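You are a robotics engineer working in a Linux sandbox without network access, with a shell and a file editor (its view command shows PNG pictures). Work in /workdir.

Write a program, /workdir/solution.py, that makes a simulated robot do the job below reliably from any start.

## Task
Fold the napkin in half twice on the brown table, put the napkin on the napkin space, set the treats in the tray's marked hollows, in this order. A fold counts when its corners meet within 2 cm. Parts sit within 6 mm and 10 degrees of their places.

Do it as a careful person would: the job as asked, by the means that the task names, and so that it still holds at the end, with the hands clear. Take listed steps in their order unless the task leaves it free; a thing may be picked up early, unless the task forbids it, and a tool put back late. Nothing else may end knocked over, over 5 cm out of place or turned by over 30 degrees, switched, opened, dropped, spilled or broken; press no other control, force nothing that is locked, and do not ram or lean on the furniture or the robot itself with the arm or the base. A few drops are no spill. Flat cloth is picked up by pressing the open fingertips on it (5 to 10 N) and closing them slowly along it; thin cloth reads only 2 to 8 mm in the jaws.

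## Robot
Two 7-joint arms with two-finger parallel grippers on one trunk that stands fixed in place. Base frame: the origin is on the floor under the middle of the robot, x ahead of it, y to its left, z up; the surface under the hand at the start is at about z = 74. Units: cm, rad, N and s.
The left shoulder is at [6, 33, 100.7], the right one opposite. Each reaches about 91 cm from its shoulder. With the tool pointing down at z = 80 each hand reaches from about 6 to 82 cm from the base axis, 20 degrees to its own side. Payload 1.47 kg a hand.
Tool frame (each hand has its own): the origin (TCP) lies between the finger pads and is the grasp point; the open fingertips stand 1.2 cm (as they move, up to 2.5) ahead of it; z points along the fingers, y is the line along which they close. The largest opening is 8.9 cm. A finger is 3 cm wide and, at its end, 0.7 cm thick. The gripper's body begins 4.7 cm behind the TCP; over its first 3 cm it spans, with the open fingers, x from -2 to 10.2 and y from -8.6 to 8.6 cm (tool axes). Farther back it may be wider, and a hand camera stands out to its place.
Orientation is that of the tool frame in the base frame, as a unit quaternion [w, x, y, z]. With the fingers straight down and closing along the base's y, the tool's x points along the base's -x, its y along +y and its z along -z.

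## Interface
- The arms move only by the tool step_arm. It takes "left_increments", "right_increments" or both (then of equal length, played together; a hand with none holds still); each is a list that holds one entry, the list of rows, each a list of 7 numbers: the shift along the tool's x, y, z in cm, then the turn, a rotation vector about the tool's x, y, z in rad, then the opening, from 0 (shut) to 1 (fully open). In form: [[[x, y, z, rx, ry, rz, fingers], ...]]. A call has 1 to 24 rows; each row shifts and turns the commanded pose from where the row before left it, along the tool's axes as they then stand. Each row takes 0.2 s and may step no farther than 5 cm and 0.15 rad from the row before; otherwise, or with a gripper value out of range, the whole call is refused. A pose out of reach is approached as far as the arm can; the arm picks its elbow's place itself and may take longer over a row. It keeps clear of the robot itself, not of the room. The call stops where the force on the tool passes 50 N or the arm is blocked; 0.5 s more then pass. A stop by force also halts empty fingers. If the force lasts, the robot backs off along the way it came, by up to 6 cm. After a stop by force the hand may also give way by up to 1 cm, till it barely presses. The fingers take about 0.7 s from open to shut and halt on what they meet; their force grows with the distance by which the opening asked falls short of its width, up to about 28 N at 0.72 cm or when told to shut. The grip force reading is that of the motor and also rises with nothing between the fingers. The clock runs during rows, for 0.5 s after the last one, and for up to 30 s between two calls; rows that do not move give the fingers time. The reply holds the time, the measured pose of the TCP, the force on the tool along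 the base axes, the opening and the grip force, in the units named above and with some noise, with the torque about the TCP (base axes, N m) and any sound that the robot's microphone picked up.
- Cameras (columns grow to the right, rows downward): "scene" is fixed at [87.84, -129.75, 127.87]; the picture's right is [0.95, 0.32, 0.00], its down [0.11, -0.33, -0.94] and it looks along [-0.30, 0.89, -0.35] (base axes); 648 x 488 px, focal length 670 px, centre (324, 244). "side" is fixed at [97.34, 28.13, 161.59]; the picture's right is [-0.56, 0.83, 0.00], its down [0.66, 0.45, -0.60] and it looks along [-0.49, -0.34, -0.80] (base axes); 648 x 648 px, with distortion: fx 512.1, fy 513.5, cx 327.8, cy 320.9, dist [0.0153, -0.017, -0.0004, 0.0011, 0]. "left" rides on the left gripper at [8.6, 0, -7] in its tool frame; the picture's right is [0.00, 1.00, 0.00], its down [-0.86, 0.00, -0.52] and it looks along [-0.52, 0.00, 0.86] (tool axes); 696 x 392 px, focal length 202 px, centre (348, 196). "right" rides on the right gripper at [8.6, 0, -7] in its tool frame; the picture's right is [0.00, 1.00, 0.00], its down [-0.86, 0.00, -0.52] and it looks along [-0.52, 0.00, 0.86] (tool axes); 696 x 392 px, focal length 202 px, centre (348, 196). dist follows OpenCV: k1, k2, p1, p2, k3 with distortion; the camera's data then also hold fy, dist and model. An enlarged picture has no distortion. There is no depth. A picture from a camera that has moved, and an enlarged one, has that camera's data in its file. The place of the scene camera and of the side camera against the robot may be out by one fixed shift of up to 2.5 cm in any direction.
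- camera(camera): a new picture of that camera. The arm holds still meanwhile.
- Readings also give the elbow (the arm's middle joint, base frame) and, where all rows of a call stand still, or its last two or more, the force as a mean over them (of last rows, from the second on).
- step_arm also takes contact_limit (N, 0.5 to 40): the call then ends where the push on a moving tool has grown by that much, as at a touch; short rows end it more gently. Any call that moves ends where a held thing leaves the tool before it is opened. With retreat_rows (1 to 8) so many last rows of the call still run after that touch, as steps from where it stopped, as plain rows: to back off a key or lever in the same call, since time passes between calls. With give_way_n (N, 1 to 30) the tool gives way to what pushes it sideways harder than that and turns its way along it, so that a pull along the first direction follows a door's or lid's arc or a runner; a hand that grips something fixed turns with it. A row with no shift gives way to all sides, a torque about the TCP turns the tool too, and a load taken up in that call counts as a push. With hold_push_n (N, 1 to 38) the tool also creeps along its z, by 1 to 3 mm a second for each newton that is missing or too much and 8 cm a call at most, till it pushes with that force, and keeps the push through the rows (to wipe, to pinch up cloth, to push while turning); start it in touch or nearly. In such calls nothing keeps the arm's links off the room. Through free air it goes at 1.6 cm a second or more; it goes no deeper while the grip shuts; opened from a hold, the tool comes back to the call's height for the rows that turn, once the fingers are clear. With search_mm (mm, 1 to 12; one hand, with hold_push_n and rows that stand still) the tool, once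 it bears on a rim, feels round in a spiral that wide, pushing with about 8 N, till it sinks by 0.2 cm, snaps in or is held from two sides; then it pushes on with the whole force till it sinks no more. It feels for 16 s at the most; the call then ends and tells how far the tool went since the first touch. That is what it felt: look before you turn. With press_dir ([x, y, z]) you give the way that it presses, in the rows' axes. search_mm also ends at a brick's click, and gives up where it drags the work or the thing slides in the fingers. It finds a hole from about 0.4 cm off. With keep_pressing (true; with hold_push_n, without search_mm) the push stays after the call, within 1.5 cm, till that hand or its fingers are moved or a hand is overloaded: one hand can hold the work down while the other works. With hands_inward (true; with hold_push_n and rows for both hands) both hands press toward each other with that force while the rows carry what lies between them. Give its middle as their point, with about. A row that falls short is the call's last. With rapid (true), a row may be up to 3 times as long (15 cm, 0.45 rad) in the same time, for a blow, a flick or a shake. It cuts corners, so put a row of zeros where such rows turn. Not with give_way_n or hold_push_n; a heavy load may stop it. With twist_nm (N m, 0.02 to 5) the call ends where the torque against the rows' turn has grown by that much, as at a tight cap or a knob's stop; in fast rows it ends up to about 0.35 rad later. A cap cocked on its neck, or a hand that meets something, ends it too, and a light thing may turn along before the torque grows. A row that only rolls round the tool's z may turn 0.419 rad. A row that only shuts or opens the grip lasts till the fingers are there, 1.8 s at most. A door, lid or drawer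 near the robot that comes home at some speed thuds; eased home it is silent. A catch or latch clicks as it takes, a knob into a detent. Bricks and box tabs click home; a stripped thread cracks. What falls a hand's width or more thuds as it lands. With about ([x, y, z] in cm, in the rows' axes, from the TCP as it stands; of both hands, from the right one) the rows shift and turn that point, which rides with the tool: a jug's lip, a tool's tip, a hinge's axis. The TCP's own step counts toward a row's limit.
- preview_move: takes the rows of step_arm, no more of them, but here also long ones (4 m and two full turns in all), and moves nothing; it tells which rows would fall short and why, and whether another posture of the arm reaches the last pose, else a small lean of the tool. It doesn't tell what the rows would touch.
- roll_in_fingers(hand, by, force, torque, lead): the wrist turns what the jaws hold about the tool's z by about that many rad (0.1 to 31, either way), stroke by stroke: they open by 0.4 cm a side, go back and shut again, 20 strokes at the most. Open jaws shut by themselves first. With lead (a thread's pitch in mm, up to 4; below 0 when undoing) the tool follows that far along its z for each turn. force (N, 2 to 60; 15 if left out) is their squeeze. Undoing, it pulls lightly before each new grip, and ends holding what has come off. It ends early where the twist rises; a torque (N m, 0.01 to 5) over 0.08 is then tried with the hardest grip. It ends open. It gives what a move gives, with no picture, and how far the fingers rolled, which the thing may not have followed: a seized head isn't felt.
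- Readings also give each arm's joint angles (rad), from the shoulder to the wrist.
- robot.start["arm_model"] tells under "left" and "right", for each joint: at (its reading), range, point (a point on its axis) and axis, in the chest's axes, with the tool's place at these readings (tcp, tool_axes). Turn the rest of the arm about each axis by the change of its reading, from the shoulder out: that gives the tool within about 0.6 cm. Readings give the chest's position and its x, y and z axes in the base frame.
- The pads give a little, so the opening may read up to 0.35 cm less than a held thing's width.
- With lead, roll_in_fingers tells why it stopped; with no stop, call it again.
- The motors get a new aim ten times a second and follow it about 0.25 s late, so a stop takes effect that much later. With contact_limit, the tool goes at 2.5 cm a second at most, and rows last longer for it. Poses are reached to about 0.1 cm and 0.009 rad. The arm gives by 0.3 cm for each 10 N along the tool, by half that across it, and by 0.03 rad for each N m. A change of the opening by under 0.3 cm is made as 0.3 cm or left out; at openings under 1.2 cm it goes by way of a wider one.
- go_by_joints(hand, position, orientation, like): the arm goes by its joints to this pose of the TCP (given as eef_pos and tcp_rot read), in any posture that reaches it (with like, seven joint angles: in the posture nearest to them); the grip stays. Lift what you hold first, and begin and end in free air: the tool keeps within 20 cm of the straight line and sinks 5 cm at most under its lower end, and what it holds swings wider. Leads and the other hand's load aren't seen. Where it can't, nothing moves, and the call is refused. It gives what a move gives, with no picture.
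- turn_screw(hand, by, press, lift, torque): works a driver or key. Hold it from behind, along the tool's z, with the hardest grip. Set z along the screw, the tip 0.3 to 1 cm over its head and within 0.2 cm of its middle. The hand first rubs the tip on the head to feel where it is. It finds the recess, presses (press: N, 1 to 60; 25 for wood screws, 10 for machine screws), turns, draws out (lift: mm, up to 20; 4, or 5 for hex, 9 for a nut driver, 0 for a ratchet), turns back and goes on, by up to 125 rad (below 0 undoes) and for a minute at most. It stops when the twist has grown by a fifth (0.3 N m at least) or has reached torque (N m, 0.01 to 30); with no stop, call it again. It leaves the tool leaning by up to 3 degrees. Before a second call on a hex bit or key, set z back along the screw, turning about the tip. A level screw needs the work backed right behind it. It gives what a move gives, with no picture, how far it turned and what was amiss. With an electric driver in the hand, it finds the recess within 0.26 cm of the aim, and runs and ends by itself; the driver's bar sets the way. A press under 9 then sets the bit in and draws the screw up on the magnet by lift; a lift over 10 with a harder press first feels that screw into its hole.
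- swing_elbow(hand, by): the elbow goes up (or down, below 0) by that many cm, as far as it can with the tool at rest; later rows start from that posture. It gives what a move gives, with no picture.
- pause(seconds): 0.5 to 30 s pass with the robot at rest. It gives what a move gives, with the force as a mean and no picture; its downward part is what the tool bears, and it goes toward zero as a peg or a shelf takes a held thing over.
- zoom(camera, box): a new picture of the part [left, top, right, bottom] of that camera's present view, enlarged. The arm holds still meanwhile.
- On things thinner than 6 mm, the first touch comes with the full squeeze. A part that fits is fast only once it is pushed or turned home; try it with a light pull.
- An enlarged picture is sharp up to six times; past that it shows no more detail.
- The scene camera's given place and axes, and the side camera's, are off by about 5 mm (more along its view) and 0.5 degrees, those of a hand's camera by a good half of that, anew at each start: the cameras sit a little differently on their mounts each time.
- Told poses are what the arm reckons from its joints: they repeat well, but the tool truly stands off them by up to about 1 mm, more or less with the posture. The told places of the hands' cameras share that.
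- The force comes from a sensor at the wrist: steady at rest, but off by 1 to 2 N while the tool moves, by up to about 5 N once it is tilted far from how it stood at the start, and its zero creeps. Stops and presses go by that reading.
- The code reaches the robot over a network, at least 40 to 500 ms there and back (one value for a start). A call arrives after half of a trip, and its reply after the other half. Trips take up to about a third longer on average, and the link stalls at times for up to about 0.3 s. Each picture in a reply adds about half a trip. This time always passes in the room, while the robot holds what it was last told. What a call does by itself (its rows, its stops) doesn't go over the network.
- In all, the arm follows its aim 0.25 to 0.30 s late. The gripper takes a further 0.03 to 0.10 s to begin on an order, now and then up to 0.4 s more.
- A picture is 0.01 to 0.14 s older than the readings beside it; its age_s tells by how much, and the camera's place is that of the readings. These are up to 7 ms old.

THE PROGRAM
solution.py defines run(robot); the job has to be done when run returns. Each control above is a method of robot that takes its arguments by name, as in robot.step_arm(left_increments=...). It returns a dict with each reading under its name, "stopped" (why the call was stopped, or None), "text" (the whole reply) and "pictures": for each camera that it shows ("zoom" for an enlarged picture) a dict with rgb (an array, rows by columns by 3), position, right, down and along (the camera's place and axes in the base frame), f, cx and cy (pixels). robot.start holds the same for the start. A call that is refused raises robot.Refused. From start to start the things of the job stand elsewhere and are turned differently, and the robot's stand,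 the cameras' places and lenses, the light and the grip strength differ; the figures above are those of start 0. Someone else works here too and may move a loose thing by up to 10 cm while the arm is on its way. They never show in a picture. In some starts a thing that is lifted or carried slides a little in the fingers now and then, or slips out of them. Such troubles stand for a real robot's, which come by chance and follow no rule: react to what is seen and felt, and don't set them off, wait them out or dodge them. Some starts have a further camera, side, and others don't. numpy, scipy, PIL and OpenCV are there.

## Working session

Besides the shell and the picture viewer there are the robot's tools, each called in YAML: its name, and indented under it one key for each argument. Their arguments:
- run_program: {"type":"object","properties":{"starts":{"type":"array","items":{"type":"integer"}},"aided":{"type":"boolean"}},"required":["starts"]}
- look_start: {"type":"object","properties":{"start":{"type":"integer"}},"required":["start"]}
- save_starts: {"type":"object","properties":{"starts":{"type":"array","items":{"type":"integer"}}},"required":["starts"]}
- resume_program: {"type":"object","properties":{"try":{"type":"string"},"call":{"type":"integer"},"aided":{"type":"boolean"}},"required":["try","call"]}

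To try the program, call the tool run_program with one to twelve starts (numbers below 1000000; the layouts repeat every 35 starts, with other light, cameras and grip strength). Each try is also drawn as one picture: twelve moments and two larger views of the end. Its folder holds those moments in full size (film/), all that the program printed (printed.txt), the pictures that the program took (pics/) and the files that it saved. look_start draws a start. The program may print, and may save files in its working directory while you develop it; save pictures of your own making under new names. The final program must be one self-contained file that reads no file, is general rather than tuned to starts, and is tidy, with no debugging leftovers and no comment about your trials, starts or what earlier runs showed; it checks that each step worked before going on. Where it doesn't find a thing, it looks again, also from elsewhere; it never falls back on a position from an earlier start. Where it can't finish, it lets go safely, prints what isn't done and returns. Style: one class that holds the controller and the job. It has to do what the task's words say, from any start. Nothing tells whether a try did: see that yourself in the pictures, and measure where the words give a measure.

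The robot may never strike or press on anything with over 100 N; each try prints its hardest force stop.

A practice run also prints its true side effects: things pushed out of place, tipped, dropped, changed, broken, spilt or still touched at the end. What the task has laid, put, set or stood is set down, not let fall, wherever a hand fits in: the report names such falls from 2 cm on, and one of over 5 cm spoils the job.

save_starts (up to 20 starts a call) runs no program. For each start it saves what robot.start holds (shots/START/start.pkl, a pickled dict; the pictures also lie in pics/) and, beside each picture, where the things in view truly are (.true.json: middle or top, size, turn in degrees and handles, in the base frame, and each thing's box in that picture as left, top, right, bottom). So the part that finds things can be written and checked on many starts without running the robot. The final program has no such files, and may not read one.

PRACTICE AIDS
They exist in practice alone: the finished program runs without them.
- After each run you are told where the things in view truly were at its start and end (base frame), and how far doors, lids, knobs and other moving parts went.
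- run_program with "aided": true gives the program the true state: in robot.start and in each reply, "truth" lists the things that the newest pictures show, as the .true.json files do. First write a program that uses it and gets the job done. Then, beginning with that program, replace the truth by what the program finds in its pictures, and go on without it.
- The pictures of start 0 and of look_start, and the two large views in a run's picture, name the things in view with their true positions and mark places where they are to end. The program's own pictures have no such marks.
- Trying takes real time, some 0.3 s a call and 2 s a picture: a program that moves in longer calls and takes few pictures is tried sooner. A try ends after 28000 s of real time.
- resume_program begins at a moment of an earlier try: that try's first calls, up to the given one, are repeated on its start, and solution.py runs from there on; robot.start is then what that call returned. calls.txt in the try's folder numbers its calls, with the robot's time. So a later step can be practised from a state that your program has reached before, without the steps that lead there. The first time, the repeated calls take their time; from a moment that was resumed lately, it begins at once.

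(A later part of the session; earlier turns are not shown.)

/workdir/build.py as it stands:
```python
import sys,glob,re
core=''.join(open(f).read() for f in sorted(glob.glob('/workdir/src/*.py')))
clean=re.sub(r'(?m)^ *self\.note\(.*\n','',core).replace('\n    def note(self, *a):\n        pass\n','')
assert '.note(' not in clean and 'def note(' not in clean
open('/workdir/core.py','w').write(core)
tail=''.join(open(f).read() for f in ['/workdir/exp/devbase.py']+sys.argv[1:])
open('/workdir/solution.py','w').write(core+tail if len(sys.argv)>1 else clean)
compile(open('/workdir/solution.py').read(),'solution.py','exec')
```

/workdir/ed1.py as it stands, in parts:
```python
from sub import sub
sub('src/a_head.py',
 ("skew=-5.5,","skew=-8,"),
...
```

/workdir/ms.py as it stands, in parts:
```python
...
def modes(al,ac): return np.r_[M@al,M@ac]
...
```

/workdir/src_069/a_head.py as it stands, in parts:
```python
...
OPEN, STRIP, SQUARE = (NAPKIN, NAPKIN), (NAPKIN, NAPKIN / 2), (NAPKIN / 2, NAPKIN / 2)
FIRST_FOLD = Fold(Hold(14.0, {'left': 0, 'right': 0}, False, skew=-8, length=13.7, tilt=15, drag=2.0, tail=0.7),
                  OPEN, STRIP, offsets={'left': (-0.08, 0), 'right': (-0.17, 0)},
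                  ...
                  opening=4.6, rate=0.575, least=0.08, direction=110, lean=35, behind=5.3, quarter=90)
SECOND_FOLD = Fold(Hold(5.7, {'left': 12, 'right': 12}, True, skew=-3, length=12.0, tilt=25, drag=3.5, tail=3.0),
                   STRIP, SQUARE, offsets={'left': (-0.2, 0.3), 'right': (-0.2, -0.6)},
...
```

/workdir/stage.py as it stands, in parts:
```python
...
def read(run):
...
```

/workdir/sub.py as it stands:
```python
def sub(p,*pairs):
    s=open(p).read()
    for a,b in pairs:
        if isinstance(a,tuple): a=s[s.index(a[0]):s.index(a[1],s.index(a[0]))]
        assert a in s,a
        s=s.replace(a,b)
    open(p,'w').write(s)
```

```bash
cd /workdir && cat > aimreg.py <<'E'
import sys,glob,re,numpy as np
from ms import modes
R=[]
f=lambda s:np.array(s.split(),float)
for p in sys.argv[1:]:
  for r in sorted(glob.glob(f'runs/{p}*')):
    t=open(r+'/log.txt').read()
    m=re.search(r'CLOTH strip gap ([\d.]+) along \[(.*?)\] across \[(.*?)\] z \[(.*?)\] top (\S+) .*? at \[(.*?)\] (\S+)',t)
    q=re.search(r'CLOTH square gap ([\d.]+) along \[(.*?)\] across \[(.*?)\] z \[(.*?)\] top (\S+) .*? at \[(.*?)\] (\S+)',t)
    if not(m and q): continue
    seg=t[m.end():q.start()]; mk=re.findall(r'mark (\S+) \(\[.*?\] \[(.*?)\]',seg); pw=re.findall(r'pinch \(\(left (\S+)\) \(right (\S+)\)\)',seg); pl=re.findall(r'plan \S+ \[(.*?)\]',seg)
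    al,ac=f(m[2]),f(m[3]); a=np.radians(float(m[7])); h=np.array([np.cos(a),np.sin(a),0]); n=np.array([-h[1],h[0],0])
    top=(al[2]+al[3])/2; bot=(al[0]+al[1])/2; rot=np.degrees((ac[2]-ac[3])/32)
    if len(mk)<2: dl=dr=xr=np.nan
    else: dl,dr=(f(v)@h-top for _,v in mk[-2:]); xr=f(mk[-1][1])@n
    md=modes(f(q[2]),f(q[3])); P=f(pl[-1])
    R.append(np.r_[float(r[5:8]),md[0],md[3],md[2],dl,dr,xr,bot-top,rot,ac[:2].mean()-ac[2:].mean(),ac[2:].mean(),float(m[5]),*map(float,pw[-1]),f(m[6])[:2],float(m[7]),P[2]-float(m[7]),P[3],len(pw)])
R=np.array(R); names='run ULal ULac al12 dl dr xr shear rot layer edge top wl wr x y ang turn lean n'.split()
R=R[(R[:,-1]==1)&(np.abs(R[:,8])<3)]
for run in np.unique(R[:,0]):
    k=R[:,0]==run; print(run,k.sum(),R[k,2].mean().round(2),R[k,2].std().round(2)); R[k,1:4]-=R[k,1:4].mean(0)
for i,nm in enumerate(names[4:-1],4):
    k=~np.isnan(R[:,i]); print('%-6s n %d mean %.2f sd %.2f'%(nm,k.sum(),R[k,i].mean(),R[k,i].std()),'corr',np.array([np.corrcoef(R[k,i],R[k,j])[0,1] for j in(1,2,3)]))
k=~np.isnan(R[:,4]); d=R[k,4]-R[k,5]; print('dl-dr',d.mean(),d.std(),[np.corrcoef(d,R[k,j])[0,1].round(2) for j in(1,2,3)])
E
python aimreg.py 065 066 067 068 071 072; grep -l quick runs/06[5-8]*/solution.py runs/071*/solution.py | wc -l; for p in 065 066 067 068 071; do r=$(ls -d runs/$p* | head -1); grep -c "on the truth" $r/solution.py; grep -o "skew=-*[0-9]*" $r/solution.py | tr '\n' ' '; done
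```

```text
65.0 11 0.44 0.52
66.0 12 -0.0 0.45
67.0 12 -0.02 0.32
68.0 12 0.12 0.48
71.0 12 0.38 0.48
72.0 12 -0.2 0.61
dl     n 47 mean -0.00 sd 0.12 corr [-0.13 -0.21  0.10]
dr     n 47 mean -0.01 sd 0.11 corr [ 0.06 -0.01 -0.20]
xr     n 47 mean -0.05 sd 0.07 corr [ 0.22  0.27 -0.23]
shear  n 71 mean 0.01 sd 0.18 corr [ 0.44  0.24 -0.39]
rot    n 71 mean 0.01 sd 0.36 corr [ 0.09 -0.04 -0.10]
layer  n 71 mean -0.04 sd 0.17 corr [ 0.13  0.09 -0.20]
edge   n 71 mean 7.81 sd 0.10 corr [-0.03  0.02  0.15]
top    n 71 mean 75.39 sd 0.28 corr [-0.19 -0.04  0.16]
wl     n 71 mean 0.27 sd 0.05 corr [-0.03 -0.13  0.07]
wr     n 71 mean 0.22 sd 0.03 corr [ 0.09  0.10 -0.10]
x      n 71 mean 50.15 sd 2.92 corr [ 0.12  0.19 -0.31]
y      n 71 mean 14.65 sd 7.17 corr [-0.07 -0.01 -0.04]
ang    n 71 mean 200.18 sd 3.26 corr [ 0.09  0.16  0.06]
turn   n 71 mean -1.62 sd 5.93 corr [ 0.17 -0.07 -0.17]
lean   n 71 mean 21.70 sd 4.76 corr [ 0.16 -0.04 -0.07]
dl-dr 0.008076672588654313 0.15419541825724933 [np.float64(-0.14), np.float64(-0.15), np.float64(0.22)]
0
0
skew=-5 skew=0 0
skew=-5 skew=0 0
skew=-5 skew=0 0
skew=-5 skew=0 1
skew=-8 skew=-3 skew=3 
```

```bash
cd /workdir; r=$(ls -d runs/069* | head -1); ls $r $r/film; cat $r/printed.txt; ls *.py | tr '\n' ' '; grep -l "3507" *.py; for r in runs/074*; do grep TQ $r/log.txt | awk '{printf "%s %s %s | ", $3,$6,$7}'; grep "OFF mid" $r/log.txt | cut -d' ' -f6-20; done
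```

```text
runs/069_start32:
calls.txt
film
film.png
pics
printed.txt
solution.py

runs/069_start32/film:
00_0s.png
01_21s.png
02_52s.png
03_74s.png
04_97s.png
05_141s.png
06_185s.png
07_218s.png
08_277s.png
09_324s.png
10_407s.png
11_453s.png
The napkin lies folded on its space and all treats sit in their hollows.
aimck.py aimreg.py al.py ana.py boot.py build.py cl.py core.py corr.py cr.py cs.py data.py dev.py draw.py ed1.py fw.py good_069.py kin.py lva.py means.py modes.py mont.py ms.py ms2.py offs.py pc.py pin.py pm.py prep.py rec.py rec2.py rec3.py reg.py rl.py roll.py roll2.py rp.py rv.py sc.py shv.py solution.py sqs.py sqv.py stage.py stats.py sub.py t1.py t10.py t11.py t12.py t13.py t14.py t15.py t16.py t17.py t18.py t19.py t2.py t3.py t4.py t5.py t6.py t7.py t8.py t9.py tab.py tools_truth.py tplan.py tplan2.py tplan3.py tv.py views.py wreg.py l0 7.30 6.10 | l1 6.20 7.00 | l2 6.40 6.90 | mid 9.30 7.70 | end 5.80 7.10 | along [-13.81  14.    13.94 -13.81] across [7.69 8.31 8.12 7.69] z
l0 7.00 6.20 | l1 6.60 7.70 | l2 6.60 7.50 | mid 7.80 7.70 | end 6.50 7.90 | along [-13.75  13.58  13.89 -13.75] across [7.33 8.55 8.23 7.64] z [0. 
l0 6.70 5.60 | l1 6.70 6.30 | l2 7.30 6.50 | mid 8.60 8.80 | end 7.10 7.70 | along [-13.91  13.61  13.63 -13.61] across [7.32 8.49 8.18 7.65] z [0. 
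l0 6.50 6.20 | l1 7.10 7.00 | l2 7.00 7.00 | mid 8.30 8.70 | end 7.40 8.20 | along [-13.75  14.    14.   -13.65] across [7.87 8.05 8.05
l0 7.80 6.40 | l1 7.00 7.10 | l2 7.50 6.30 | mid 7.70 8.70 | end 7.00 7.40 | along [-13.96  13.93  13.9  -13.9 ] across [7.73 8.47 8.06 7.6 ]
l0 5.90 6.40 | l1 6.00 6.50 | l2 6.30 6.90 | mid 7.90 7.20 | end 6.30 7.20 | along [-13.92  13.48  13.67 -13.86] across [7.69 8.74 8.36 7.56] z [0. 
l0 8.30 7.30 | l1 6.10 7.10 | l2 8.20 6.80 | mid 7.40 6.80 | end 8.60 6.70 | along [-13.41  13.34  13.3  -13.53] across [7.85 8.71 8.62 8.1 ] z
l0 6.90 5.60 | l1 5.80 6.80 | l2 6.30 6.60 | mid 8.80 7.90 | end 7.60 6.10 | along [-13.48  13.91  13.91 -13.7 ] across [7.74 8.2  8.2  7.71]
l0 6.90 5.90 | l1 7.30 6.20 | l2 6.90 6.00 | mid 7.50 8.00 | end 7.10 6.80 | along [-13.78  14.54  14.65 -13.49] across [7.66 8.16 7.9  7.86] z [0.
l0 8.60 4.70 | l1 7.40 6.70 | l2 8.20 7.30 | mid 8.10 7.80 | end 6.10 7.20 | along [-13.83  14.32  14.44 -13.83] across [7.14 7.99 7.73 7.14] z [0. 
l0 7.80 5.50 | l1 6.40 7.10 | l2 6.20 7.10 | mid 7.90 8.90 | end 6.10 8.00 | along [-13.71  13.21  13.18 -13.52] across [7.97 8.56 8.47 7.91] z [0. 
l0 7.60 7.20 | l1 7.10 6.40 | l2 7.10 6.50 | mid 8.50 7.90 | end 6.90 8.40 | along [-13.84  13.91  14.13 -13.72] across [7.36 8.19 7.9  7.1 ] z
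```

```bash
cd /workdir && python ms.py 067 068 072 | cut -c1-200; cat boot.py
```

```text
modes: along U-L,0-3,1-2 | across U-L,0-3,1-2
2660 scoop      sq 1.5 [ 0.15  0.30 -0.40 -0.25  0.10  0.00] top 76.3 | drag [ 0.30  0.30  0.70  0.40  0.10  0.70] top 75.6>76.3 turn -6 0.20 end 1.4
2664 scoop      sq 1.7 [ 0.20 -1.20 -1.20  0.10 -0.60 -1.00] top 76.9 | drag [ 0.10 -0.20  0.40  0.15  0.30  0.60] top 76.8>77.8 turn -8 0.21 end 1.6
2669 scoop      sq 1.0 [-0.55 -0.10  0.20 -0.35  0.10  0.00] top 76.2 | drag [ 0.65 -0.70  0.80  0.95 -0.60  0.50] top 75.7>76.7 turn -6 0.20 end 1.8
2681 scoop      sq 0.7 [-0.15 -0.30 -0.60  0.30 -0.30 -0.30] top 76.2 | drag [ 0.05  0.10  0.20 -0.05  0.10  0.20] top 75.6>76.6 turn -4 0.25 end 0.5
2682 scoop      sq 0.8 [-0.20  0.30 -0.30  0.35  0.70  0.20] top 77.2 | drag [-0.30 -0.10  0.10 -0.05  0.00  0.10] top 76.6>77.0 turn -6 0.27 end 0.7
067 drag mean [ 0.16 -0.12  0.44  0.28 -0.02  0.42] sd [ 0.31  0.34  0.27  0.37  0.31  0.23]
2736 6          sq 0.5 [-0.20 -0.20 -0.40 -0.15  0.30  0.00] top 76.2 | drag [ 0.00  0.10  0.50  0.10  0.40  0.40] top 75.5>76.3 turn -8 0.24 end 0.7
2738 8          sq 1.2 [ 0.20 -0.80 -0.60 -0.05 -0.50 -0.60] top 76.8 | drag [ 0.25  0.60  0.50  0.60  0.10  0.90] top 76.3>77.1 turn -10 0.20 end 1.2
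2740 10         sq 0.8 [-0.15 -0.70 -0.60  0.20 -0.10 -0.70] top 76.6 | drag [-0.15  0.30  0.40 -0.15  0.20  0.50] top 76.5>76.6 turn -2 0.24 end 0.4
2742 12         sq 1.0 [-0.60 -0.50  0.10 -0.40 -0.10 -0.10] top 76.2 | drag [ 0.90 -0.10  0.50  0.80 -0.40  0.20] top 75.8>76.9 turn -4 0.20 end 1.1
2748 18         sq 1.5 [ 0.30  0.00 -0.40  1.10  0.00 -0.60] top 76.0 | drag [ 0.15  0.10  0.60  0.45  1.00  0.70] top 75.5>77.2 turn -12 0.20 end 2.1
2750 20         sq 0.9 [-0.15 -0.20 -0.70 -0.05  0.30 -0.60] top 75.9 | drag [-0.60  0.40  0.60  0.20  0.50  0.70] top 75.7>76.6 turn -4 0.21 end 0.9
2754 24         sq 1.3 [-0.85  0.10  0.80  0.05 -0.10  0.00] top 76.0 | drag [ 0.55  0.10  0.60  1.15  0.20 -0.10] top 75.7>78.4 turn 2 0.21 end 1.6
2755 25         sq 1.2 [-0.65 -0.70  0.40 -0.10 -0.20 -0.20] top 76.7 | drag [ 0.20  0.00  0.60  0.15  0.20  0.70] top 76.2>76.6 turn -6 0.32 end 1.3
2756 26         sq 1.2 [-0.20 -0.80 -0.20 -0.65 -0.20 -0.30] top 77.1 | drag [ 0.25  0.00  0.10  0.30  0.10  0.10] top 76.0>76.5 turn -10 0.24 end 1.0
2757 27         sq 1.2 [-0.10 -0.40 -0.40  0.95  0.30 -0.20] top 76.2 | drag [-0.00  0.20  0.00 -0.15  0.10 -0.00] top 75.6>76.9 turn -6 0.19 end 1.3
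2760 30         sq 1.2 [ 0.45 -0.60 -0.50  0.35 -0.20 -0.50] top 75.9 | drag [ 0.10 -0.40  1.00  0.25 -0.20  0.90] top 75.8>76.7 turn -8 0.21 end 1.3
068 drag mean [ 0.15  0.12  0.49  0.34  0.20  0.45] sd [ 0.36  0.25  0.25  0.38  0.35  0.34]
4655 iron       sq 1.0 [-0.35 -0.80  0.10 -0.55 -0.20  0.10] top 75.8 | drag [-0.30  0.10  0.50 -0.15  0.30  0.60] top 75.8>76.4 turn 0 0.27 end 1.6
4694 iron       sq 1.8 [-0.70 -0.30  0.10 -1.25 -0.40  0.30] top 75.5 | drag [-0.30  0.00  0.40  0.20  0.20  0.20] top 75.5>76.2 turn 0 0.28 end 2.1
4730 iron       sq 0.9 [ 0.30 -0.30 -0.70  0.00 -0.20 -0.60] top 75.9 | drag [ 0.10 -0.40 -0.20  0.10  0.00  0.40] top 75.8>76.7 turn 0 0.24 end 1.4
4767 iron       sq 1.3 [ 0.40 -0.50 -0.70  0.55 -0.10 -0.40] top 75.8 | drag [ 0.80  0.10  0.90  0.40  0.00  0.60] top 75.9>76.8 turn 0 0.20 end 1.9
4828 iron       sq 1.3 [-0.15  0.80  0.30 -0.45 -0.10  0.40] top 75.8 | drag [-0.60  0.20  0.20 -0.20  0.20 -0.20] top 75.7>76.3 turn 0 0.22 end 1.7
4864 iron       sq 1.3 [ 0.05 -0.10 -0.20  1.00 -0.10  0.50] top 76.7 | drag [ 0.25  0.00  0.50  0.10 -0.10  0.50] top 76.0>76.4 turn 0 0.25 end 1.6
4865 iron       sq 1.2 [-0.20 -0.10 -1.10  0.30  0.40 -0.20] top 75.9 | drag [ 0.30  0.00  0.40  0.10  0.20  0.40] top 75.6>76.7 turn 0 0.21 end 0.8
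4904 iron       sq 0.6 [-0.25 -0.20 -0.30 -0.35  0.00  0.10] top 75.6 | drag [ 0.15 -0.20  0.70  0.50  0.20  0.80] top 76.1>76.1 turn 0 0.33 end 0.9
4940 iron       sq 0.9 [ 0.05 -0.50 -0.60 -0.25 -0.20 -0.70] top 76.1 | drag [ 0.35 -0.20  0.70  0.20  0.20  0.80] top 75.9>76.5 turn 0 0.32 end 0.8
4977 iron       sq 0.9 [-0.35 -0.10  0.00 -0.55 -0.50 -0.20] top 75.5 | drag [ 0.30  0.20  0.60  0.60  0.10  0.50] top 75.5>76.9 turn 0 0.20 end 0.8
5038 iron       sq 1.9 [-0.90 -0.20 -0.40 -1.00 -0.60 -0.40] top 75.6 | drag [-0.15  1.00  0.50  0.30  0.80  0.40] top 75.6>76.3 turn 0 0.20 end 1.9
5049 iron       sq 0.7 [ 0.40 -0.40  0.00  0.10 -0.10 -0.10] top 75.5 | drag [-0.55  0.30  0.20 -0.20  0.40  0.40] top 75.8>76.5 turn 0 0.24 end 0.6
072 drag mean [ 0.03  0.09  0.45  0.16  0.21  0.45] sd [ 0.40  0.33  0.28  0.25  0.22  0.26]
sq mean [-0.15 -0.30 -0.30 -0.04 -0.09 -0.22] sd [ 0.37  0.40  0.44  0.54  0.30  0.36] gap 1.12
slid mean [-0.14 -0.33 -0.33 -0.04 -0.15 -0.22] sd [ 0.40  0.37  0.43  0.53  0.31  0.36] gap 1.09
tray mean [-0.04 -0.26  0.13  0.21  0.01  0.23] sd [ 0.56  0.50  0.52  0.59  0.37  0.33] gap 1.25
end mean [-0.05 -0.26  0.11  0.24  0.02  0.23] sd [ 0.55  0.47  0.51  0.62  0.34  0.36] gap 1.25
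import numpy as np
from ms import load,M
np.set_printoptions(precision=2,suppress=True)
X=np.load('sq.npy'); st=X[:,0]
sq=X[(st<4100)&(st>1650),2:8]
D=[d for p in ('066','067','068') for d in load(p)]
dr=np.array([d['end'][2]-d['sq'][2] for d in D])
print(len(sq),sq.mean(0),sq.std(0)); print(len(dr),dr.mean(0),dr.std(0))
S=np.array([d['sq'][2] for d in D]); print('slope of change on sq',[round(np.polyfit(S[:,k],dr[:,k],1)[0],2) for k in range(6)])
Mi=np.linalg.pinv(M)
def gaps(m):
    c=np.stack([m[:,:3]@Mi.T,m[:,3:]@Mi.T],-1); return np.linalg.norm(c[:,:,None]-c[:,None],axis=-1).max((1,2))
E=(sq[:,None]+dr[None]).reshape(-1,6)
def pf(sh): g=gaps(E+sh); return np.mean(1/(1+np.exp(-(g-2)/.08))),g.mean()
print('base',pf(0))
for k,n in enumerate('ULal 03al 12al ULac 03ac 12ac'.split()):
    print(n,[(d,round(100*pf(np.eye(6)[k]*d+(k!=3)*np.eye(6)[3]*-.35)[0],1)) for d in (-.8,-.6,-.4,-.2,0,.2,.4)])
from scipy import optimize
r=optimize.minimize(lambda s:pf(s)[0],-E.mean(0),method='Nelder-Mead'); print(r.x,pf(r.x))
```

```bash
cd /workdir
python - <<'E'
from sub import sub
sub('src/a_head.py',("skew=-8, length=13.7","skew=-7, length=13.7"),("skew=-3, length=12.0","skew=-4, length=12.0"))
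E
cat exp/job.py; python build.py exp/job.py; cat cs.py
```

```text
class Dev(Dev):
    def lead(s,hold,steps): TreatTrayJob.lead(s,hold,steps)
    def move_napkin(s):
        super().move_napkin(); d=s.napkin[1]; t=s.T['napkin']
        s.note('landed',(np.array(t['centre'])-placed(NAPKIN_SPACE,*s.tray))@np.c_[heading(d),heading(d+90)],'dir',d,'top',t['top_z'])
@guarded
def run(j):
    j.note('VAR',j.start_no%35)
    try: j.work()
    finally:
        j.cloth('end',13); j.snapshot('end',j.tray[0],24); print(*getattr(j,'gaps',[]),j.report_treats(),'real %.0f'%(time.time()-j.t0))
import sys,glob,re,numpy as np
np.set_printoptions(precision=1,suppress=True,linewidth=220,floatmode='fixed',sign=' ')
for p in sys.argv[1:]:
  for r in sorted(glob.glob(f'runs/{p}*')):
    t=open(r+'/log.txt').read(); st=int(r.split('start')[1])
    print(r[5:],'L%d'%(st%35),re.findall(r' VAR (.*)',t)[0][:20],['/'.join(w) for w in re.findall(r'pinch \(\(left ([\d.]+)\) \(right ([\d.]+)\)\)',t)],re.findall(r' scoop (.*)',t),[x for x in re.findall(r' plan (\S+ \[.*\])',t) if float(x.split()[0])>1],t.count('STOPPED'),t.count('SHORT'))
    last=None
    for tag,g,al,ac,z,top,ctr in re.findall(r'CLOTH (\S+) gap ([\d.]+) along \[(.*?)\] across \[(.*?)\] z \[(.*?)\] top (\S+) .*? ctr \[(.*?)\]',t):
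        al,ac,z,ctr=(np.array(x.split(),float) for x in(al,ac,z,ctr))
        if tag=='strip': print('  strip',np.array([al[0]-al[3],al[1]-al[2],ac[0]-ac[3],ac[1]-ac[2]]),'z%.1f'%z.max())
        if tag in('square','tray'):
            v=np.r_[al-al.mean(),ac-ac.mean()]
            if last is None or np.abs(v-last).max()>.15: print('  %-6s %.1f'%(tag,float(g)),v[:4],v[4:],'mean',np.array([al.mean(),ac.mean()]),'ctr',ctr[:2],'top',top[:4])
            last=v
```

run_program:
  starts: [7009,7011,7013,7014,7015,7016,7017,7019,7021,7022,7023,7028]
  aided: true

```text
start 7009: the program ran to its end; ended at 443 s after 239 calls; force stops 0; side effects: none; picture: runs/075_start7009/film.png
truly, at the start (base frame, cm): napkin middle [44.9, 19.4, 74.2], its own corners [[28.7, 34.8, 74.0], [29.0, 3.7, 74.0], [60.9, 3.6, 74.1], [60.6, 35.5, 74.0]], 100% lying open; brown table top [61.0, -5.0, 74.0], turned -90.0 degrees; napkin space top [40.6, -24.9, 74.8], turned -90.0 degrees; wooden treat tray middle [40.6, -34.0, 74.9], turned -90.0 degrees; small milk bottle middle [58.3, -16.3, 79.2], turned -78.0 degrees; mince pie middle [67.8, -21.0, 75.4], turned -178.0 degrees; small orange middle [61.1, -39.9, 76.2], turned 114.0 degrees; small apple middle [58.9, -31.1, 76.4], turned -89.0 degrees; carrot middle [68.6, -6.7, 75.1], turned 22.0 degrees; blue greeting card middle [87.0, 7.0, 79.3], turned -81.0 degrees
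truly, at the end (base frame, cm): napkin middle [40.9, -24.8, 75.1], its own corners [[47.8, -17.5, 74.9], [47.7, -16.9, 74.9], [47.8, -16.7, 74.8], [48.0, -17.8, 75.3]], 23% lying open; brown table top [61.0, -5.0, 74.0], turned -90.0 degrees; napkin space top [40.6, -24.9, 74.8], turned -90.0 degrees; wooden treat tray middle [40.6, -34.0, 74.9], turned -90.0 degrees; small milk bottle middle [47.0, -43.5, 80.0], turned -150.0 degrees; mince pie middle [36.3, -43.6, 76.2], turned 101.0 degrees; small orange middle [47.1, -51.1, 77.0], turned 97.0 degrees; small apple middle [36.3, -51.2, 77.2], turned -131.0 degrees; carrot middle [40.5, -38.2, 75.9], turned -89.0 degrees
The napkin lies folded on its space and all treats sit in their hollows.
strip 0.4 square 0.8 square 1.0 tray 1.3 tray 1.2 end 1.2 car 0.26 z75.9 t89 pie 0.16 z76.2 t0 app 0.20 z77.2 t0 ora 0.25 z77.0 t0 mil 0.18 z80.0 t0 real 1208

start 7011: the program ran to its end; ended at 441 s after 227 calls; force stops 0; side effects: none; picture: runs/075_start7011/film.png
truly, at the start (base frame, cm): napkin middle [56.3, 29.7, 74.2], its own corners [[45.3, 49.2, 74.0], [36.4, 19.4, 74.0], [67.0, 9.8, 74.1], [76.1, 40.5, 74.0]], 100% lying open; brown table top [66.0, 5.0, 74.0], turned -90.0 degrees; napkin space top [45.8, -17.7, 74.8], turned -88.0 degrees; wooden treat tray middle [46.1, -26.8, 74.9], turned -88.0 degrees; small milk bottle middle [81.0, -18.6, 79.2], turned -36.0 degrees; mince pie middle [52.4, 0.1, 75.4], turned -9.0 degrees; small orange middle [71.7, -27.6, 76.2], turned -61.0 degrees; small apple middle [77.9, -6.8, 76.4], turned 67.0 degrees; carrot middle [67.9, 0.8, 75.1], turned 15.0 degrees
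truly, at the end (base frame, cm): napkin middle [46.4, -17.8, 75.0], its own corners [[53.8, -11.2, 74.9], [54.7, -11.0, 74.8], [53.7, -10.7, 74.8], [53.1, -10.5, 74.9]], 23% lying open; brown table top [66.0, 5.0, 74.0], turned -90.0 degrees; napkin space top [46.0, -17.8, 74.8], turned -89.0 degrees; wooden treat tray middle [46.2, -26.9, 74.9], turned -89.0 degrees; small milk bottle middle [52.7, -36.4, 80.0], turned -101.0 degrees; mince pie middle [42.0, -36.9, 76.2], turned -109.0 degrees; small orange middle [53.0, -43.8, 77.0], turned -79.0 degrees; small apple middle [42.1, -44.1, 77.2], turned -20.0 degrees; carrot middle [46.2, -31.2, 75.9], turned -89.0 degrees
The napkin lies folded on its space and all treats sit in their hollows.
strip 0.5 square 1.1 square 1.2 tray 1.6 tray 1.7 end 1.7 car 0.15 z75.9 t89 pie 0.33 z76.2 t0 app 0.15 z77.2 t0 ora 0.31 z77.0 t0 mil 0.14 z80.0 t0 real 1069

start 7013: the program ran to its end; ended at 448 s after 225 calls; force stops 0; side effects: none; picture: runs/075_start7013/film.png
truly, at the start (base frame, cm): napkin middle [45.9, 22.8, 74.2], its own corners [[30.1, 38.6, 74.0], [29.5, 7.5, 74.0], [61.5, 6.5, 74.1], [62.1, 38.5, 74.0]], 100% lying open; brown table top [61.0, 0.0, 74.0], turned -90.0 degrees; napkin space top [40.8, -21.6, 74.8], turned -90.0 degrees; wooden treat tray middle [40.9, -30.7, 74.9], turned -90.0 degrees; small milk bottle middle [57.3, -31.9, 79.2], turned -167.0 degrees; mince pie middle [74.8, -19.9, 75.4], turned 97.0 degrees; small orange middle [61.0, -40.3, 76.2], turned 40.0 degrees; small apple middle [59.8, -19.2, 76.4], turned -102.0 degrees; carrot middle [59.8, -5.9, 75.1], turned -30.0 degrees
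truly, at the end (base frame, cm): napkin middle [41.4, -21.1, 75.1], its own corners [[48.3, -13.7, 74.9], [47.4, -13.2, 74.8], [47.0, -13.0, 74.8], [48.8, -14.3, 74.9]], 22% lying open; brown table top [61.0, 0.0, 74.0], turned -90.0 degrees; napkin space top [41.1, -21.0, 74.8], turned -90.0 degrees; wooden treat tray middle [41.2, -30.1, 74.9], turned -90.0 degrees; small milk bottle middle [47.6, -39.8, 80.0], turned 151.0 degrees; mince pie middle [36.8, -39.6, 76.2], turned -11.0 degrees; small orange middle [47.5, -47.2, 77.0], turned -43.0 degrees; small apple middle [36.6, -47.0, 77.2], turned 148.0 degrees; carrot middle [40.9, -34.5, 76.0], turned -90.0 degrees
The napkin lies folded on its space and all treats sit in their hollows.
strip 0.4 square 1.6 square 1.6 tray 1.8 tray 2.3 end 2.2 car 0.32 z76.0 t89 pie 0.15 z76.2 t0 app 0.23 z77.2 t0 ora 0.10 z77.0 t0 mil 0.19 z80.0 t0 real 1254

start 7014: the program ran to its end; ended at 393 s after 223 calls; force stops 0; side effects: none; picture: runs/075_start7014/film.png
truly, at the start (base frame, cm): napkin middle [47.5, 26.0, 74.2], its own corners [[34.6, 44.2, 74.0], [28.8, 13.7, 74.0], [60.2, 7.4, 74.1], [66.1, 38.8, 74.0]], 100% lying open; brown table top [61.0, 0.0, 74.0], turned -90.0 degrees; napkin space top [43.9, -17.7, 74.8], turned -93.0 degrees; wooden treat tray middle [43.4, -26.9, 74.9], turned -93.0 degrees; small milk bottle middle [63.8, -13.6, 79.2], turned -92.0 degrees; mince pie middle [62.2, -44.2, 75.4], turned -171.0 degrees; small orange middle [53.1, -54.2, 76.2], turned -42.0 degrees; small apple middle [70.8, -23.1, 76.4], turned -31.0 degrees; carrot middle [66.3, -2.9, 75.1], turned 2.0 degrees
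truly, at the end (base frame, cm): napkin middle [44.3, -17.6, 75.1], its own corners [[51.8, -11.4, 74.9], [52.3, -11.2, 74.9], [52.2, -10.7, 74.8], [51.7, -11.2, 75.0]], 22% lying open; brown table top [61.0, 0.0, 74.0], turned -90.0 degrees; napkin space top [43.9, -17.7, 74.8], turned -93.0 degrees; wooden treat tray middle [43.4, -26.9, 74.9], turned -93.0 degrees; small milk bottle middle [49.1, -37.0, 80.0], turned -126.0 degrees; mince pie middle [38.2, -36.3, 76.2], turned 105.0 degrees; small orange middle [48.6, -44.3, 77.0], turned 25.0 degrees; small apple middle [37.7, -43.7, 77.2], turned -79.0 degrees; carrot middle [43.1, -31.2, 75.9], turned -93.0 degrees
The napkin lies folded on its space and all treats sit in their hollows.
strip 0.2 square 1.0 square 1.1 tray 0.9 tray 0.8 end 0.8 car 0.13 z75.9 t89 pie 0.15 z76.2 t0 app 0.20 z77.2 t0 ora 0.04 z77.0 t0 mil 0.15 z80.0 t0 real 1126

start 7015: the program ran to its end; ended at 493 s after 230 calls; force stops 0; side effects: none; picture: runs/075_start7015/film.png
truly, at the start (base frame, cm): napkin middle [39.1, 6.9, 74.2], its own corners [[22.5, 21.9, 74.0], [23.6, -9.2, 74.0], [55.5, -8.5, 74.1], [54.4, 23.4, 74.0]], 100% lying open; brown table top [56.0, -10.0, 74.0], turned -90.0 degrees; napkin space top [36.0, -37.2, 74.8], turned -83.0 degrees; wooden treat tray middle [37.1, -46.3, 74.9], turned -83.0 degrees; small milk bottle middle [46.3, -18.7, 79.2], turned 155.0 degrees; mince pie middle [57.1, -32.9, 75.4], turned 123.0 degrees; small orange middle [68.2, -50.3, 76.2], turned -140.0 degrees; small apple middle [69.5, -35.2, 76.4], turned -57.0 degrees; carrot middle [66.8, -19.1, 75.1], turned 7.0 degrees; blue greeting card middle [82.0, 2.0, 79.3], turned -81.0 degrees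; white greeting card middle [82.0, -56.0, 79.3], turned -106.0 degrees
truly, at the end (base frame, cm): napkin middle [36.3, -37.2, 75.2], its own corners [[41.9, -29.4, 75.2], [41.7, -29.4, 75.2], [40.7, -29.4, 75.2], [42.4, -29.5, 75.1]], 21% lying open; brown table top [56.0, -10.0, 74.0], turned -90.0 degrees; napkin space top [36.0, -37.2, 74.8], turned -83.0 degrees; wooden treat tray middle [37.1, -46.3, 74.9], turned -83.0 degrees; small milk bottle middle [44.6, -55.0, 80.0], turned 86.0 degrees; mince pie middle [33.9, -56.4, 76.2], turned 42.0 degrees; small orange middle [45.4, -62.4, 77.0], turned -161.0 degrees; small apple middle [34.8, -63.8, 77.2], turned -126.0 degrees; carrot middle [37.8, -50.6, 75.9], turned -83.0 degrees
The napkin lies folded on its space and all treats sit in their hollows.
strip 0.5 square 0.9 square 0.6 tray 1.7 tray 1.7 end 1.7 car 0.18 z75.9 t89 pie 0.08 z76.2 t0 app 0.07 z77.2 t0 ora 0.05 z77.0 t0 mil 0.18 z80.0 t0 real 1276

start 7016: the program ran to its end; ended at 487 s after 244 calls; force stops 0; side effects: none; picture: runs/075_start7016/film.png
truly, at the start (base frame, cm): napkin middle [44.7, 29.8, 74.2], its own corners [[27.1, 43.5, 74.0], [30.4, 12.6, 74.0], [62.2, 15.6, 74.1], [58.8, 47.4, 74.0]], 100% lying open; brown table top [61.0, 5.0, 74.0], turned -90.0 degrees; napkin space top [44.3, -13.7, 74.8], turned -96.0 degrees; wooden treat tray middle [43.3, -22.8, 74.9], turned -96.0 degrees; small milk bottle middle [76.5, -9.7, 79.2], turned 71.0 degrees; mince pie middle [64.0, -14.9, 75.4], turned -49.0 degrees; small orange middle [67.4, -25.2, 76.2], turned -72.0 degrees; small apple middle [75.0, -37.5, 76.4], turned 82.0 degrees; carrot middle [69.7, 2.3, 75.1], turned 9.0 degrees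; white greeting card middle [87.0, -41.0, 79.3], turned -106.0 degrees
truly, at the end (base frame, cm): napkin middle [44.3, -13.9, 75.1], its own corners [[52.3, -7.5, 74.9], [52.3, -7.8, 74.8], [52.1, -7.8, 74.8], [52.5, -7.9, 75.0]], 22% lying open; brown table top [61.0, 5.0, 74.0], turned -90.0 degrees; napkin space top [44.3, -13.7, 74.8], turned -96.0 degrees; wooden treat tray middle [43.3, -22.8, 74.9], turned -96.0 degrees; small milk bottle middle [48.4, -32.9, 80.0], turned -7.0 degrees; mince pie middle [37.6, -32.0, 76.2], turned -163.0 degrees; small orange middle [47.8, -40.3, 77.0], turned -89.0 degrees; small apple middle [36.9, -39.0, 77.2], turned 154.0 degrees; carrot middle [43.4, -27.2, 76.0], turned -95.0 degrees
The napkin lies folded on its space and all treats sit in their hollows.
strip 0.4 square 0.7 square 0.7 tray 0.5 tray 0.5 end 0.5 car 0.58 z76.0 t89 pie 0.22 z76.2 t0 app 0.26 z77.2 t0 ora 0.20 z77.0 t0 mil 0.14 z80.0 t0 real 1223

start 7017: the program ran to its end; ended at 455 s after 217 calls; force stops 0; side effects: none; picture: runs/075_start7017/film.png
truly, at the start (base frame, cm): napkin middle [51.4, 19.6, 74.2], its own corners [[35.4, 35.3, 74.0], [35.2, 4.2, 74.0], [67.2, 3.5, 74.1], [67.4, 35.5, 74.0]], 100% lying open; brown table top [61.0, -5.0, 74.0], turned -90.0 degrees; napkin space top [44.2, -21.9, 74.8], turned -89.0 degrees; wooden treat tray middle [44.4, -31.1, 74.9], turned -89.0 degrees; small milk bottle middle [69.4, -26.7, 79.2], turned -13.0 degrees; mince pie middle [74.9, -14.7, 75.4], turned 24.0 degrees; small orange middle [72.7, -51.7, 76.2], turned -154.0 degrees; small apple middle [76.5, -5.7, 76.4], turned 55.0 degrees; carrot middle [62.2, -12.4, 75.1], turned 17.0 degrees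; white greeting card middle [87.0, -51.0, 79.3], turned -106.0 degrees
truly, at the end (base frame, cm): napkin middle [44.4, -21.9, 75.1], its own corners [[50.7, -14.4, 74.9], [51.0, -14.6, 74.9], [50.8, -14.2, 74.8], [51.1, -14.6, 75.1]], 22% lying open; brown table top [61.0, -5.0, 74.0], turned -90.0 degrees; napkin space top [44.2, -21.9, 74.8], turned -89.0 degrees; wooden treat tray middle [44.4, -31.1, 74.9], turned -89.0 degrees; small milk bottle middle [51.0, -40.5, 80.0], turned -68.0 degrees; mince pie middle [40.1, -40.8, 76.2], turned -115.0 degrees; small orange middle [51.2, -48.1, 77.0], turned -156.0 degrees; small apple middle [40.3, -48.1, 77.2], turned -40.0 degrees; carrot middle [44.6, -35.5, 75.9], turned -89.0 degrees
The napkin lies folded on its space and all treats sit in their hollows.
strip 0.5 square 0.8 square 0.7 tray 0.7 tray 0.6 end 0.6 car 0.09 z75.9 t89 pie 0.06 z76.2 t0 app 0.15 z77.2 t0 ora 0.21 z77.0 t0 mil 0.16 z80.0 t0 real 1262

start 7019: the program ran to its end; ended at 412 s after 228 calls; force stops 0; side effects: none; picture: runs/075_start7019/film.png
truly, at the start (base frame, cm): napkin middle [50.7, 19.2, 74.2], its own corners [[36.7, 36.6, 74.0], [32.8, 5.7, 74.0], [64.5, 1.4, 74.1], [68.5, 33.1, 74.0]], 100% lying open; brown table top [66.0, -5.0, 74.0], turned -90.0 degrees; napkin space top [44.4, -23.8, 74.8], turned -89.0 degrees; wooden treat tray middle [44.5, -33.0, 74.9], turned -89.0 degrees; small milk bottle middle [76.9, -34.1, 79.2], turned 73.0 degrees; mince pie middle [61.7, -24.0, 75.4], turned 23.0 degrees; small orange middle [65.6, -55.6, 76.2], turned -86.0 degrees; small apple middle [75.4, -19.9, 76.4], turned 20.0 degrees; carrot middle [68.3, -8.2, 75.1], turned 3.0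 degrees
truly, at the end (base frame, cm): napkin middle [44.5, -23.8, 75.2], its own corners [[51.3, -16.6, 74.9], [51.4, -16.5, 74.9], [51.1, -16.5, 74.8], [51.8, -16.7, 75.0]], 21% lying open; brown table top [66.0, -5.0, 74.0], turned -90.0 degrees; napkin space top [44.4, -23.8, 74.8], turned -89.0 degrees; wooden treat tray middle [44.5, -33.0, 74.9], turned -89.0 degrees; small milk bottle middle [51.0, -42.5, 80.0], turned 22.0 degrees; mince pie middle [40.1, -42.6, 76.2], turned -72.0 degrees; small orange middle [51.0, -50.1, 77.0], turned -85.0 degrees; small apple middle [40.2, -50.1, 77.2], turned -65.0 degrees; carrot middle [44.7, -37.3, 75.9], turned -89.0 degrees
The napkin lies folded on its space and all treats sit in their hollows.
strip 0.8 square 0.7 square 0.9 tray 0.8 tray 0.8 end 0.8 car 0.20 z75.9 t89 pie 0.06 z76.2 t0 app 0.04 z77.2 t0 ora 0.19 z77.0 t0 mil 0.21 z80.0 t0 real 1106

start 7021: the program ran to its end; ended at 474 s after 257 calls; force stops 0; side effects: none; picture: runs/075_start7021/film.png
truly, at the start (base frame, cm): napkin middle [58.4, 36.6, 74.2], its own corners [[37.9, 45.6, 74.0], [48.7, 16.4, 74.0], [78.8, 27.1, 74.1], [67.8, 57.1, 74.0]], 100% lying open; brown table top [71.0, 10.0, 74.0], turned -90.0 degrees; napkin space top [48.3, -30.0, 74.8], turned 87.0 degrees; wooden treat tray middle [48.8, -20.9, 74.9], turned 87.0 degrees; small milk bottle middle [73.5, -41.7, 79.2], turned -170.0 degrees; mince pie middle [70.3, -4.6, 75.4], turned -76.0 degrees; small orange middle [89.9, -20.7, 76.2], turned 149.0 degrees; small apple middle [72.2, -14.3, 76.4], turned 92.0 degrees; carrot middle [62.0, 7.8, 75.1], turned -27.0 degrees; blue greeting card middle [97.0, 22.0, 79.3], turned -81.0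 degrees
truly, at the end (base frame, cm): napkin middle [48.4, -29.9, 75.1], its own corners [[55.2, -22.9, 75.0], [55.6, -22.7, 74.9], [55.8, -22.7, 74.8], [55.8, -23.3, 75.0]], 23% lying open; brown table top [71.0, 10.0, 74.0], turned -90.0 degrees; napkin space top [48.3, -30.0, 74.8], turned 87.0 degrees; wooden treat tray middle [48.8, -20.9, 74.9], turned 87.0 degrees; small milk bottle middle [42.9, -11.1, 80.0], turned -92.0 degrees; mince pie middle [53.9, -11.5, 76.2], turned -65.0 degrees; small orange middle [43.5, -3.5, 77.0], turned 103.0 degrees; small apple middle [54.2, -4.0, 77.2], turned 147.0 degrees; carrot middle [49.0, -16.6, 75.9], turned -93.0 degrees
The napkin lies folded on its space and all treats sit in their hollows.
open 44.9 strip 0.6 square 0.5 square 0.5 tray 0.8 tray 0.7 end 0.7 car 0.13 z75.9 t89 pie 0.12 z76.2 t0 app 0.13 z77.2 t0 ora 0.08 z77.0 t0 mil 0.24 z80.0 t0 real 1270

start 7022: the program ran to its end; ended at 396 s after 232 calls; force stops 0; side effects: none; picture: runs/075_start7022/film.png
truly, at the start (base frame, cm): napkin middle [52.0, 27.6, 74.2], its own corners [[34.3, 41.3, 74.0], [37.7, 10.4, 74.0], [69.6, 13.5, 74.1], [66.0, 45.2, 74.0]], 100% lying open; brown table top [61.0, 5.0, 74.0], turned -90.0 degrees; napkin space top [41.6, -8.6, 74.8], turned -88.0 degrees; wooden treat tray middle [41.9, -17.8, 74.9], turned -88.0 degrees; small milk bottle middle [55.6, -43.3, 79.2], turned -176.0 degrees; mince pie middle [72.7, 9.1, 75.4], turned -95.0 degrees; small orange middle [59.3, -10.7, 76.2], turned -115.0 degrees; small apple middle [69.3, -31.8, 76.4], turned -48.0 degrees; carrot middle [61.3, 0.8, 75.1], turned -35.0 degrees
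truly, at the end (base frame, cm): napkin middle [41.9, -8.8, 75.2], its own corners [[48.2, -0.6, 74.8], [47.5, -0.5, 74.8], [47.4, -1.2, 74.8], [49.1, -1.8, 75.0]], 22% lying open; brown table top [61.0, 5.0, 74.0], turned -90.0 degrees; napkin space top [41.6, -8.6, 74.8], turned -88.0 degrees; wooden treat tray middle [41.9, -17.8, 74.9], turned -88.0 degrees; small milk bottle middle [48.5, -27.1, 80.0], turned 144.0 degrees; mince pie middle [37.7, -27.4, 76.2], turned -38.0 degrees; small orange middle [48.5, -34.5, 77.0], turned -139.0 degrees; small apple middle [37.9, -34.8, 77.2], turned 25.0 degrees; carrot middle [41.7, -22.0, 75.9], turned -88.0 degrees
The napkin lies folded on its space and all treats sit in their hollows.
strip 0.5 square 1.4 square 1.5 tray 1.9 tray 2.0 end 2.1 car 0.39 z75.9 t89 pie 0.14 z76.2 t0 app 0.15 z77.2 t0 ora 0.17 z77.0 t0 mil 0.22 z80.0 t0 real 1091

start 7023: the program ran to its end; ended at 396 s after 225 calls; force stops 0; side effects: none; picture: runs/075_start7023/film.png
truly, at the start (base frame, cm): napkin middle [51.6, 24.7, 74.2], its own corners [[39.0, 43.2, 74.0], [32.7, 12.7, 74.0], [63.9, 5.9, 74.1], [70.4, 37.2, 74.0]], 100% lying open; brown table top [66.0, 0.0, 74.0], turned -90.0 degrees; napkin space top [50.3, -18.3, 74.8], turned -95.0 degrees; wooden treat tray middle [49.4, -27.4, 74.9], turned -95.0 degrees; small milk bottle middle [69.7, -12.9, 79.2], turned 93.0 degrees; mince pie middle [70.9, -20.3, 75.4], turned -83.0 degrees; small orange middle [73.5, -43.5, 76.2], turned -10.0 degrees; small apple middle [84.9, -19.4, 76.4], turned 114.0 degrees; carrot middle [75.0, -1.7, 75.1], turned -1.0 degrees; white greeting card middle [92.0, -46.0, 79.3], turned -106.0 degrees
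truly, at the end (base frame, cm): napkin middle [50.5, -18.5, 75.2], its own corners [[58.2, -11.8, 74.9], [57.1, -11.4, 74.8], [57.0, -11.3, 74.8], [58.6, -12.3, 75.0]], 22% lying open; brown table top [66.0, 0.0, 74.0], turned -90.0 degrees; napkin space top [50.3, -18.3, 74.8], turned -95.0 degrees; wooden treat tray middle [49.4, -27.4, 74.9], turned -95.0 degrees; small milk bottle middle [54.8, -37.5, 80.0], turned 60.0 degrees; mince pie middle [44.2, -36.6, 76.2], turned -99.0 degrees; small orange middle [54.1, -45.0, 77.0], turned 29.0 degrees; small apple middle [43.5, -43.9, 77.2], turned 168.0 degrees; carrot middle [48.9, -31.6, 76.0], turned -96.0 degrees
The napkin lies folded on its space and all treats sit in their hollows.
strip 0.5 square 0.9 square 1.2 tray 1.6 tray 1.8 end 1.9 car 0.23 z76.0 t89 pie 0.18 z76.2 t0 app 0.17 z77.2 t0 ora 0.13 z77.0 t0 mil 0.13 z80.0 t0 real 1138

start 7028: the program ran to its end; ended at 399 s after 214 calls; force stops 0; side effects: none; picture: runs/075_start7028/film.png
truly, at the start (base frame, cm): napkin middle [57.3, 12.7, 74.2], its own corners [[39.7, 26.6, 74.0], [42.9, -4.4, 74.0], [74.7, -1.6, 74.1], [71.5, 30.2, 74.0]], 100% lying open; brown table top [66.0, -10.0, 74.0], turned -90.0 degrees; napkin space top [45.8, -30.8, 74.8], turned -84.0 degrees; wooden treat tray middle [46.8, -39.9, 74.9], turned -84.0 degrees; small milk bottle middle [77.5, -13.5, 79.2], turned -134.0 degrees; mince pie middle [63.2, -11.4, 75.4], turned -149.0 degrees; small orange middle [68.9, -53.9, 76.2], turned 117.0 degrees; small apple middle [67.6, -25.2, 76.4], turned -160.0 degrees; carrot middle [70.3, -12.4, 75.1], turned -5.0 degrees; blue greeting card middle [92.0, 2.0, 79.3], turned -81.0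 degrees
truly, at the end (base frame, cm): napkin middle [45.8, -30.7, 75.1], its own corners [[51.9, -22.5, 74.9], [51.7, -22.1, 74.9], [52.1, -22.8, 74.8], [52.6, -23.1, 75.1]], 23% lying open; brown table top [66.0, -10.0, 74.0], turned -90.0 degrees; napkin space top [45.8, -30.8, 74.8], turned -84.0 degrees; wooden treat tray middle [46.8, -39.9, 74.9], turned -84.0 degrees; small milk bottle middle [54.0, -48.7, 80.0], turned 163.0 degrees; mince pie middle [43.3, -49.9, 76.2], turned 165.0 degrees; small orange middle [54.6, -56.3, 77.0], turned 110.0 degrees; small apple middle [44.0, -57.2, 77.2], turned 110.0 degrees; carrot middle [47.3, -44.3, 75.9], turned -84.0 degrees
The napkin lies folded on its space and all treats sit in their hollows.
strip 0.5 square 1.7 square 1.6 tray 1.3 tray 1.4 end 1.4 car 0.09 z75.9 t89 pie 0.08 z76.2 t0 app 0.12 z77.2 t0 ora 0.04 z77.0 t0 mil 0.24 z80.0 t0 real 1138
```

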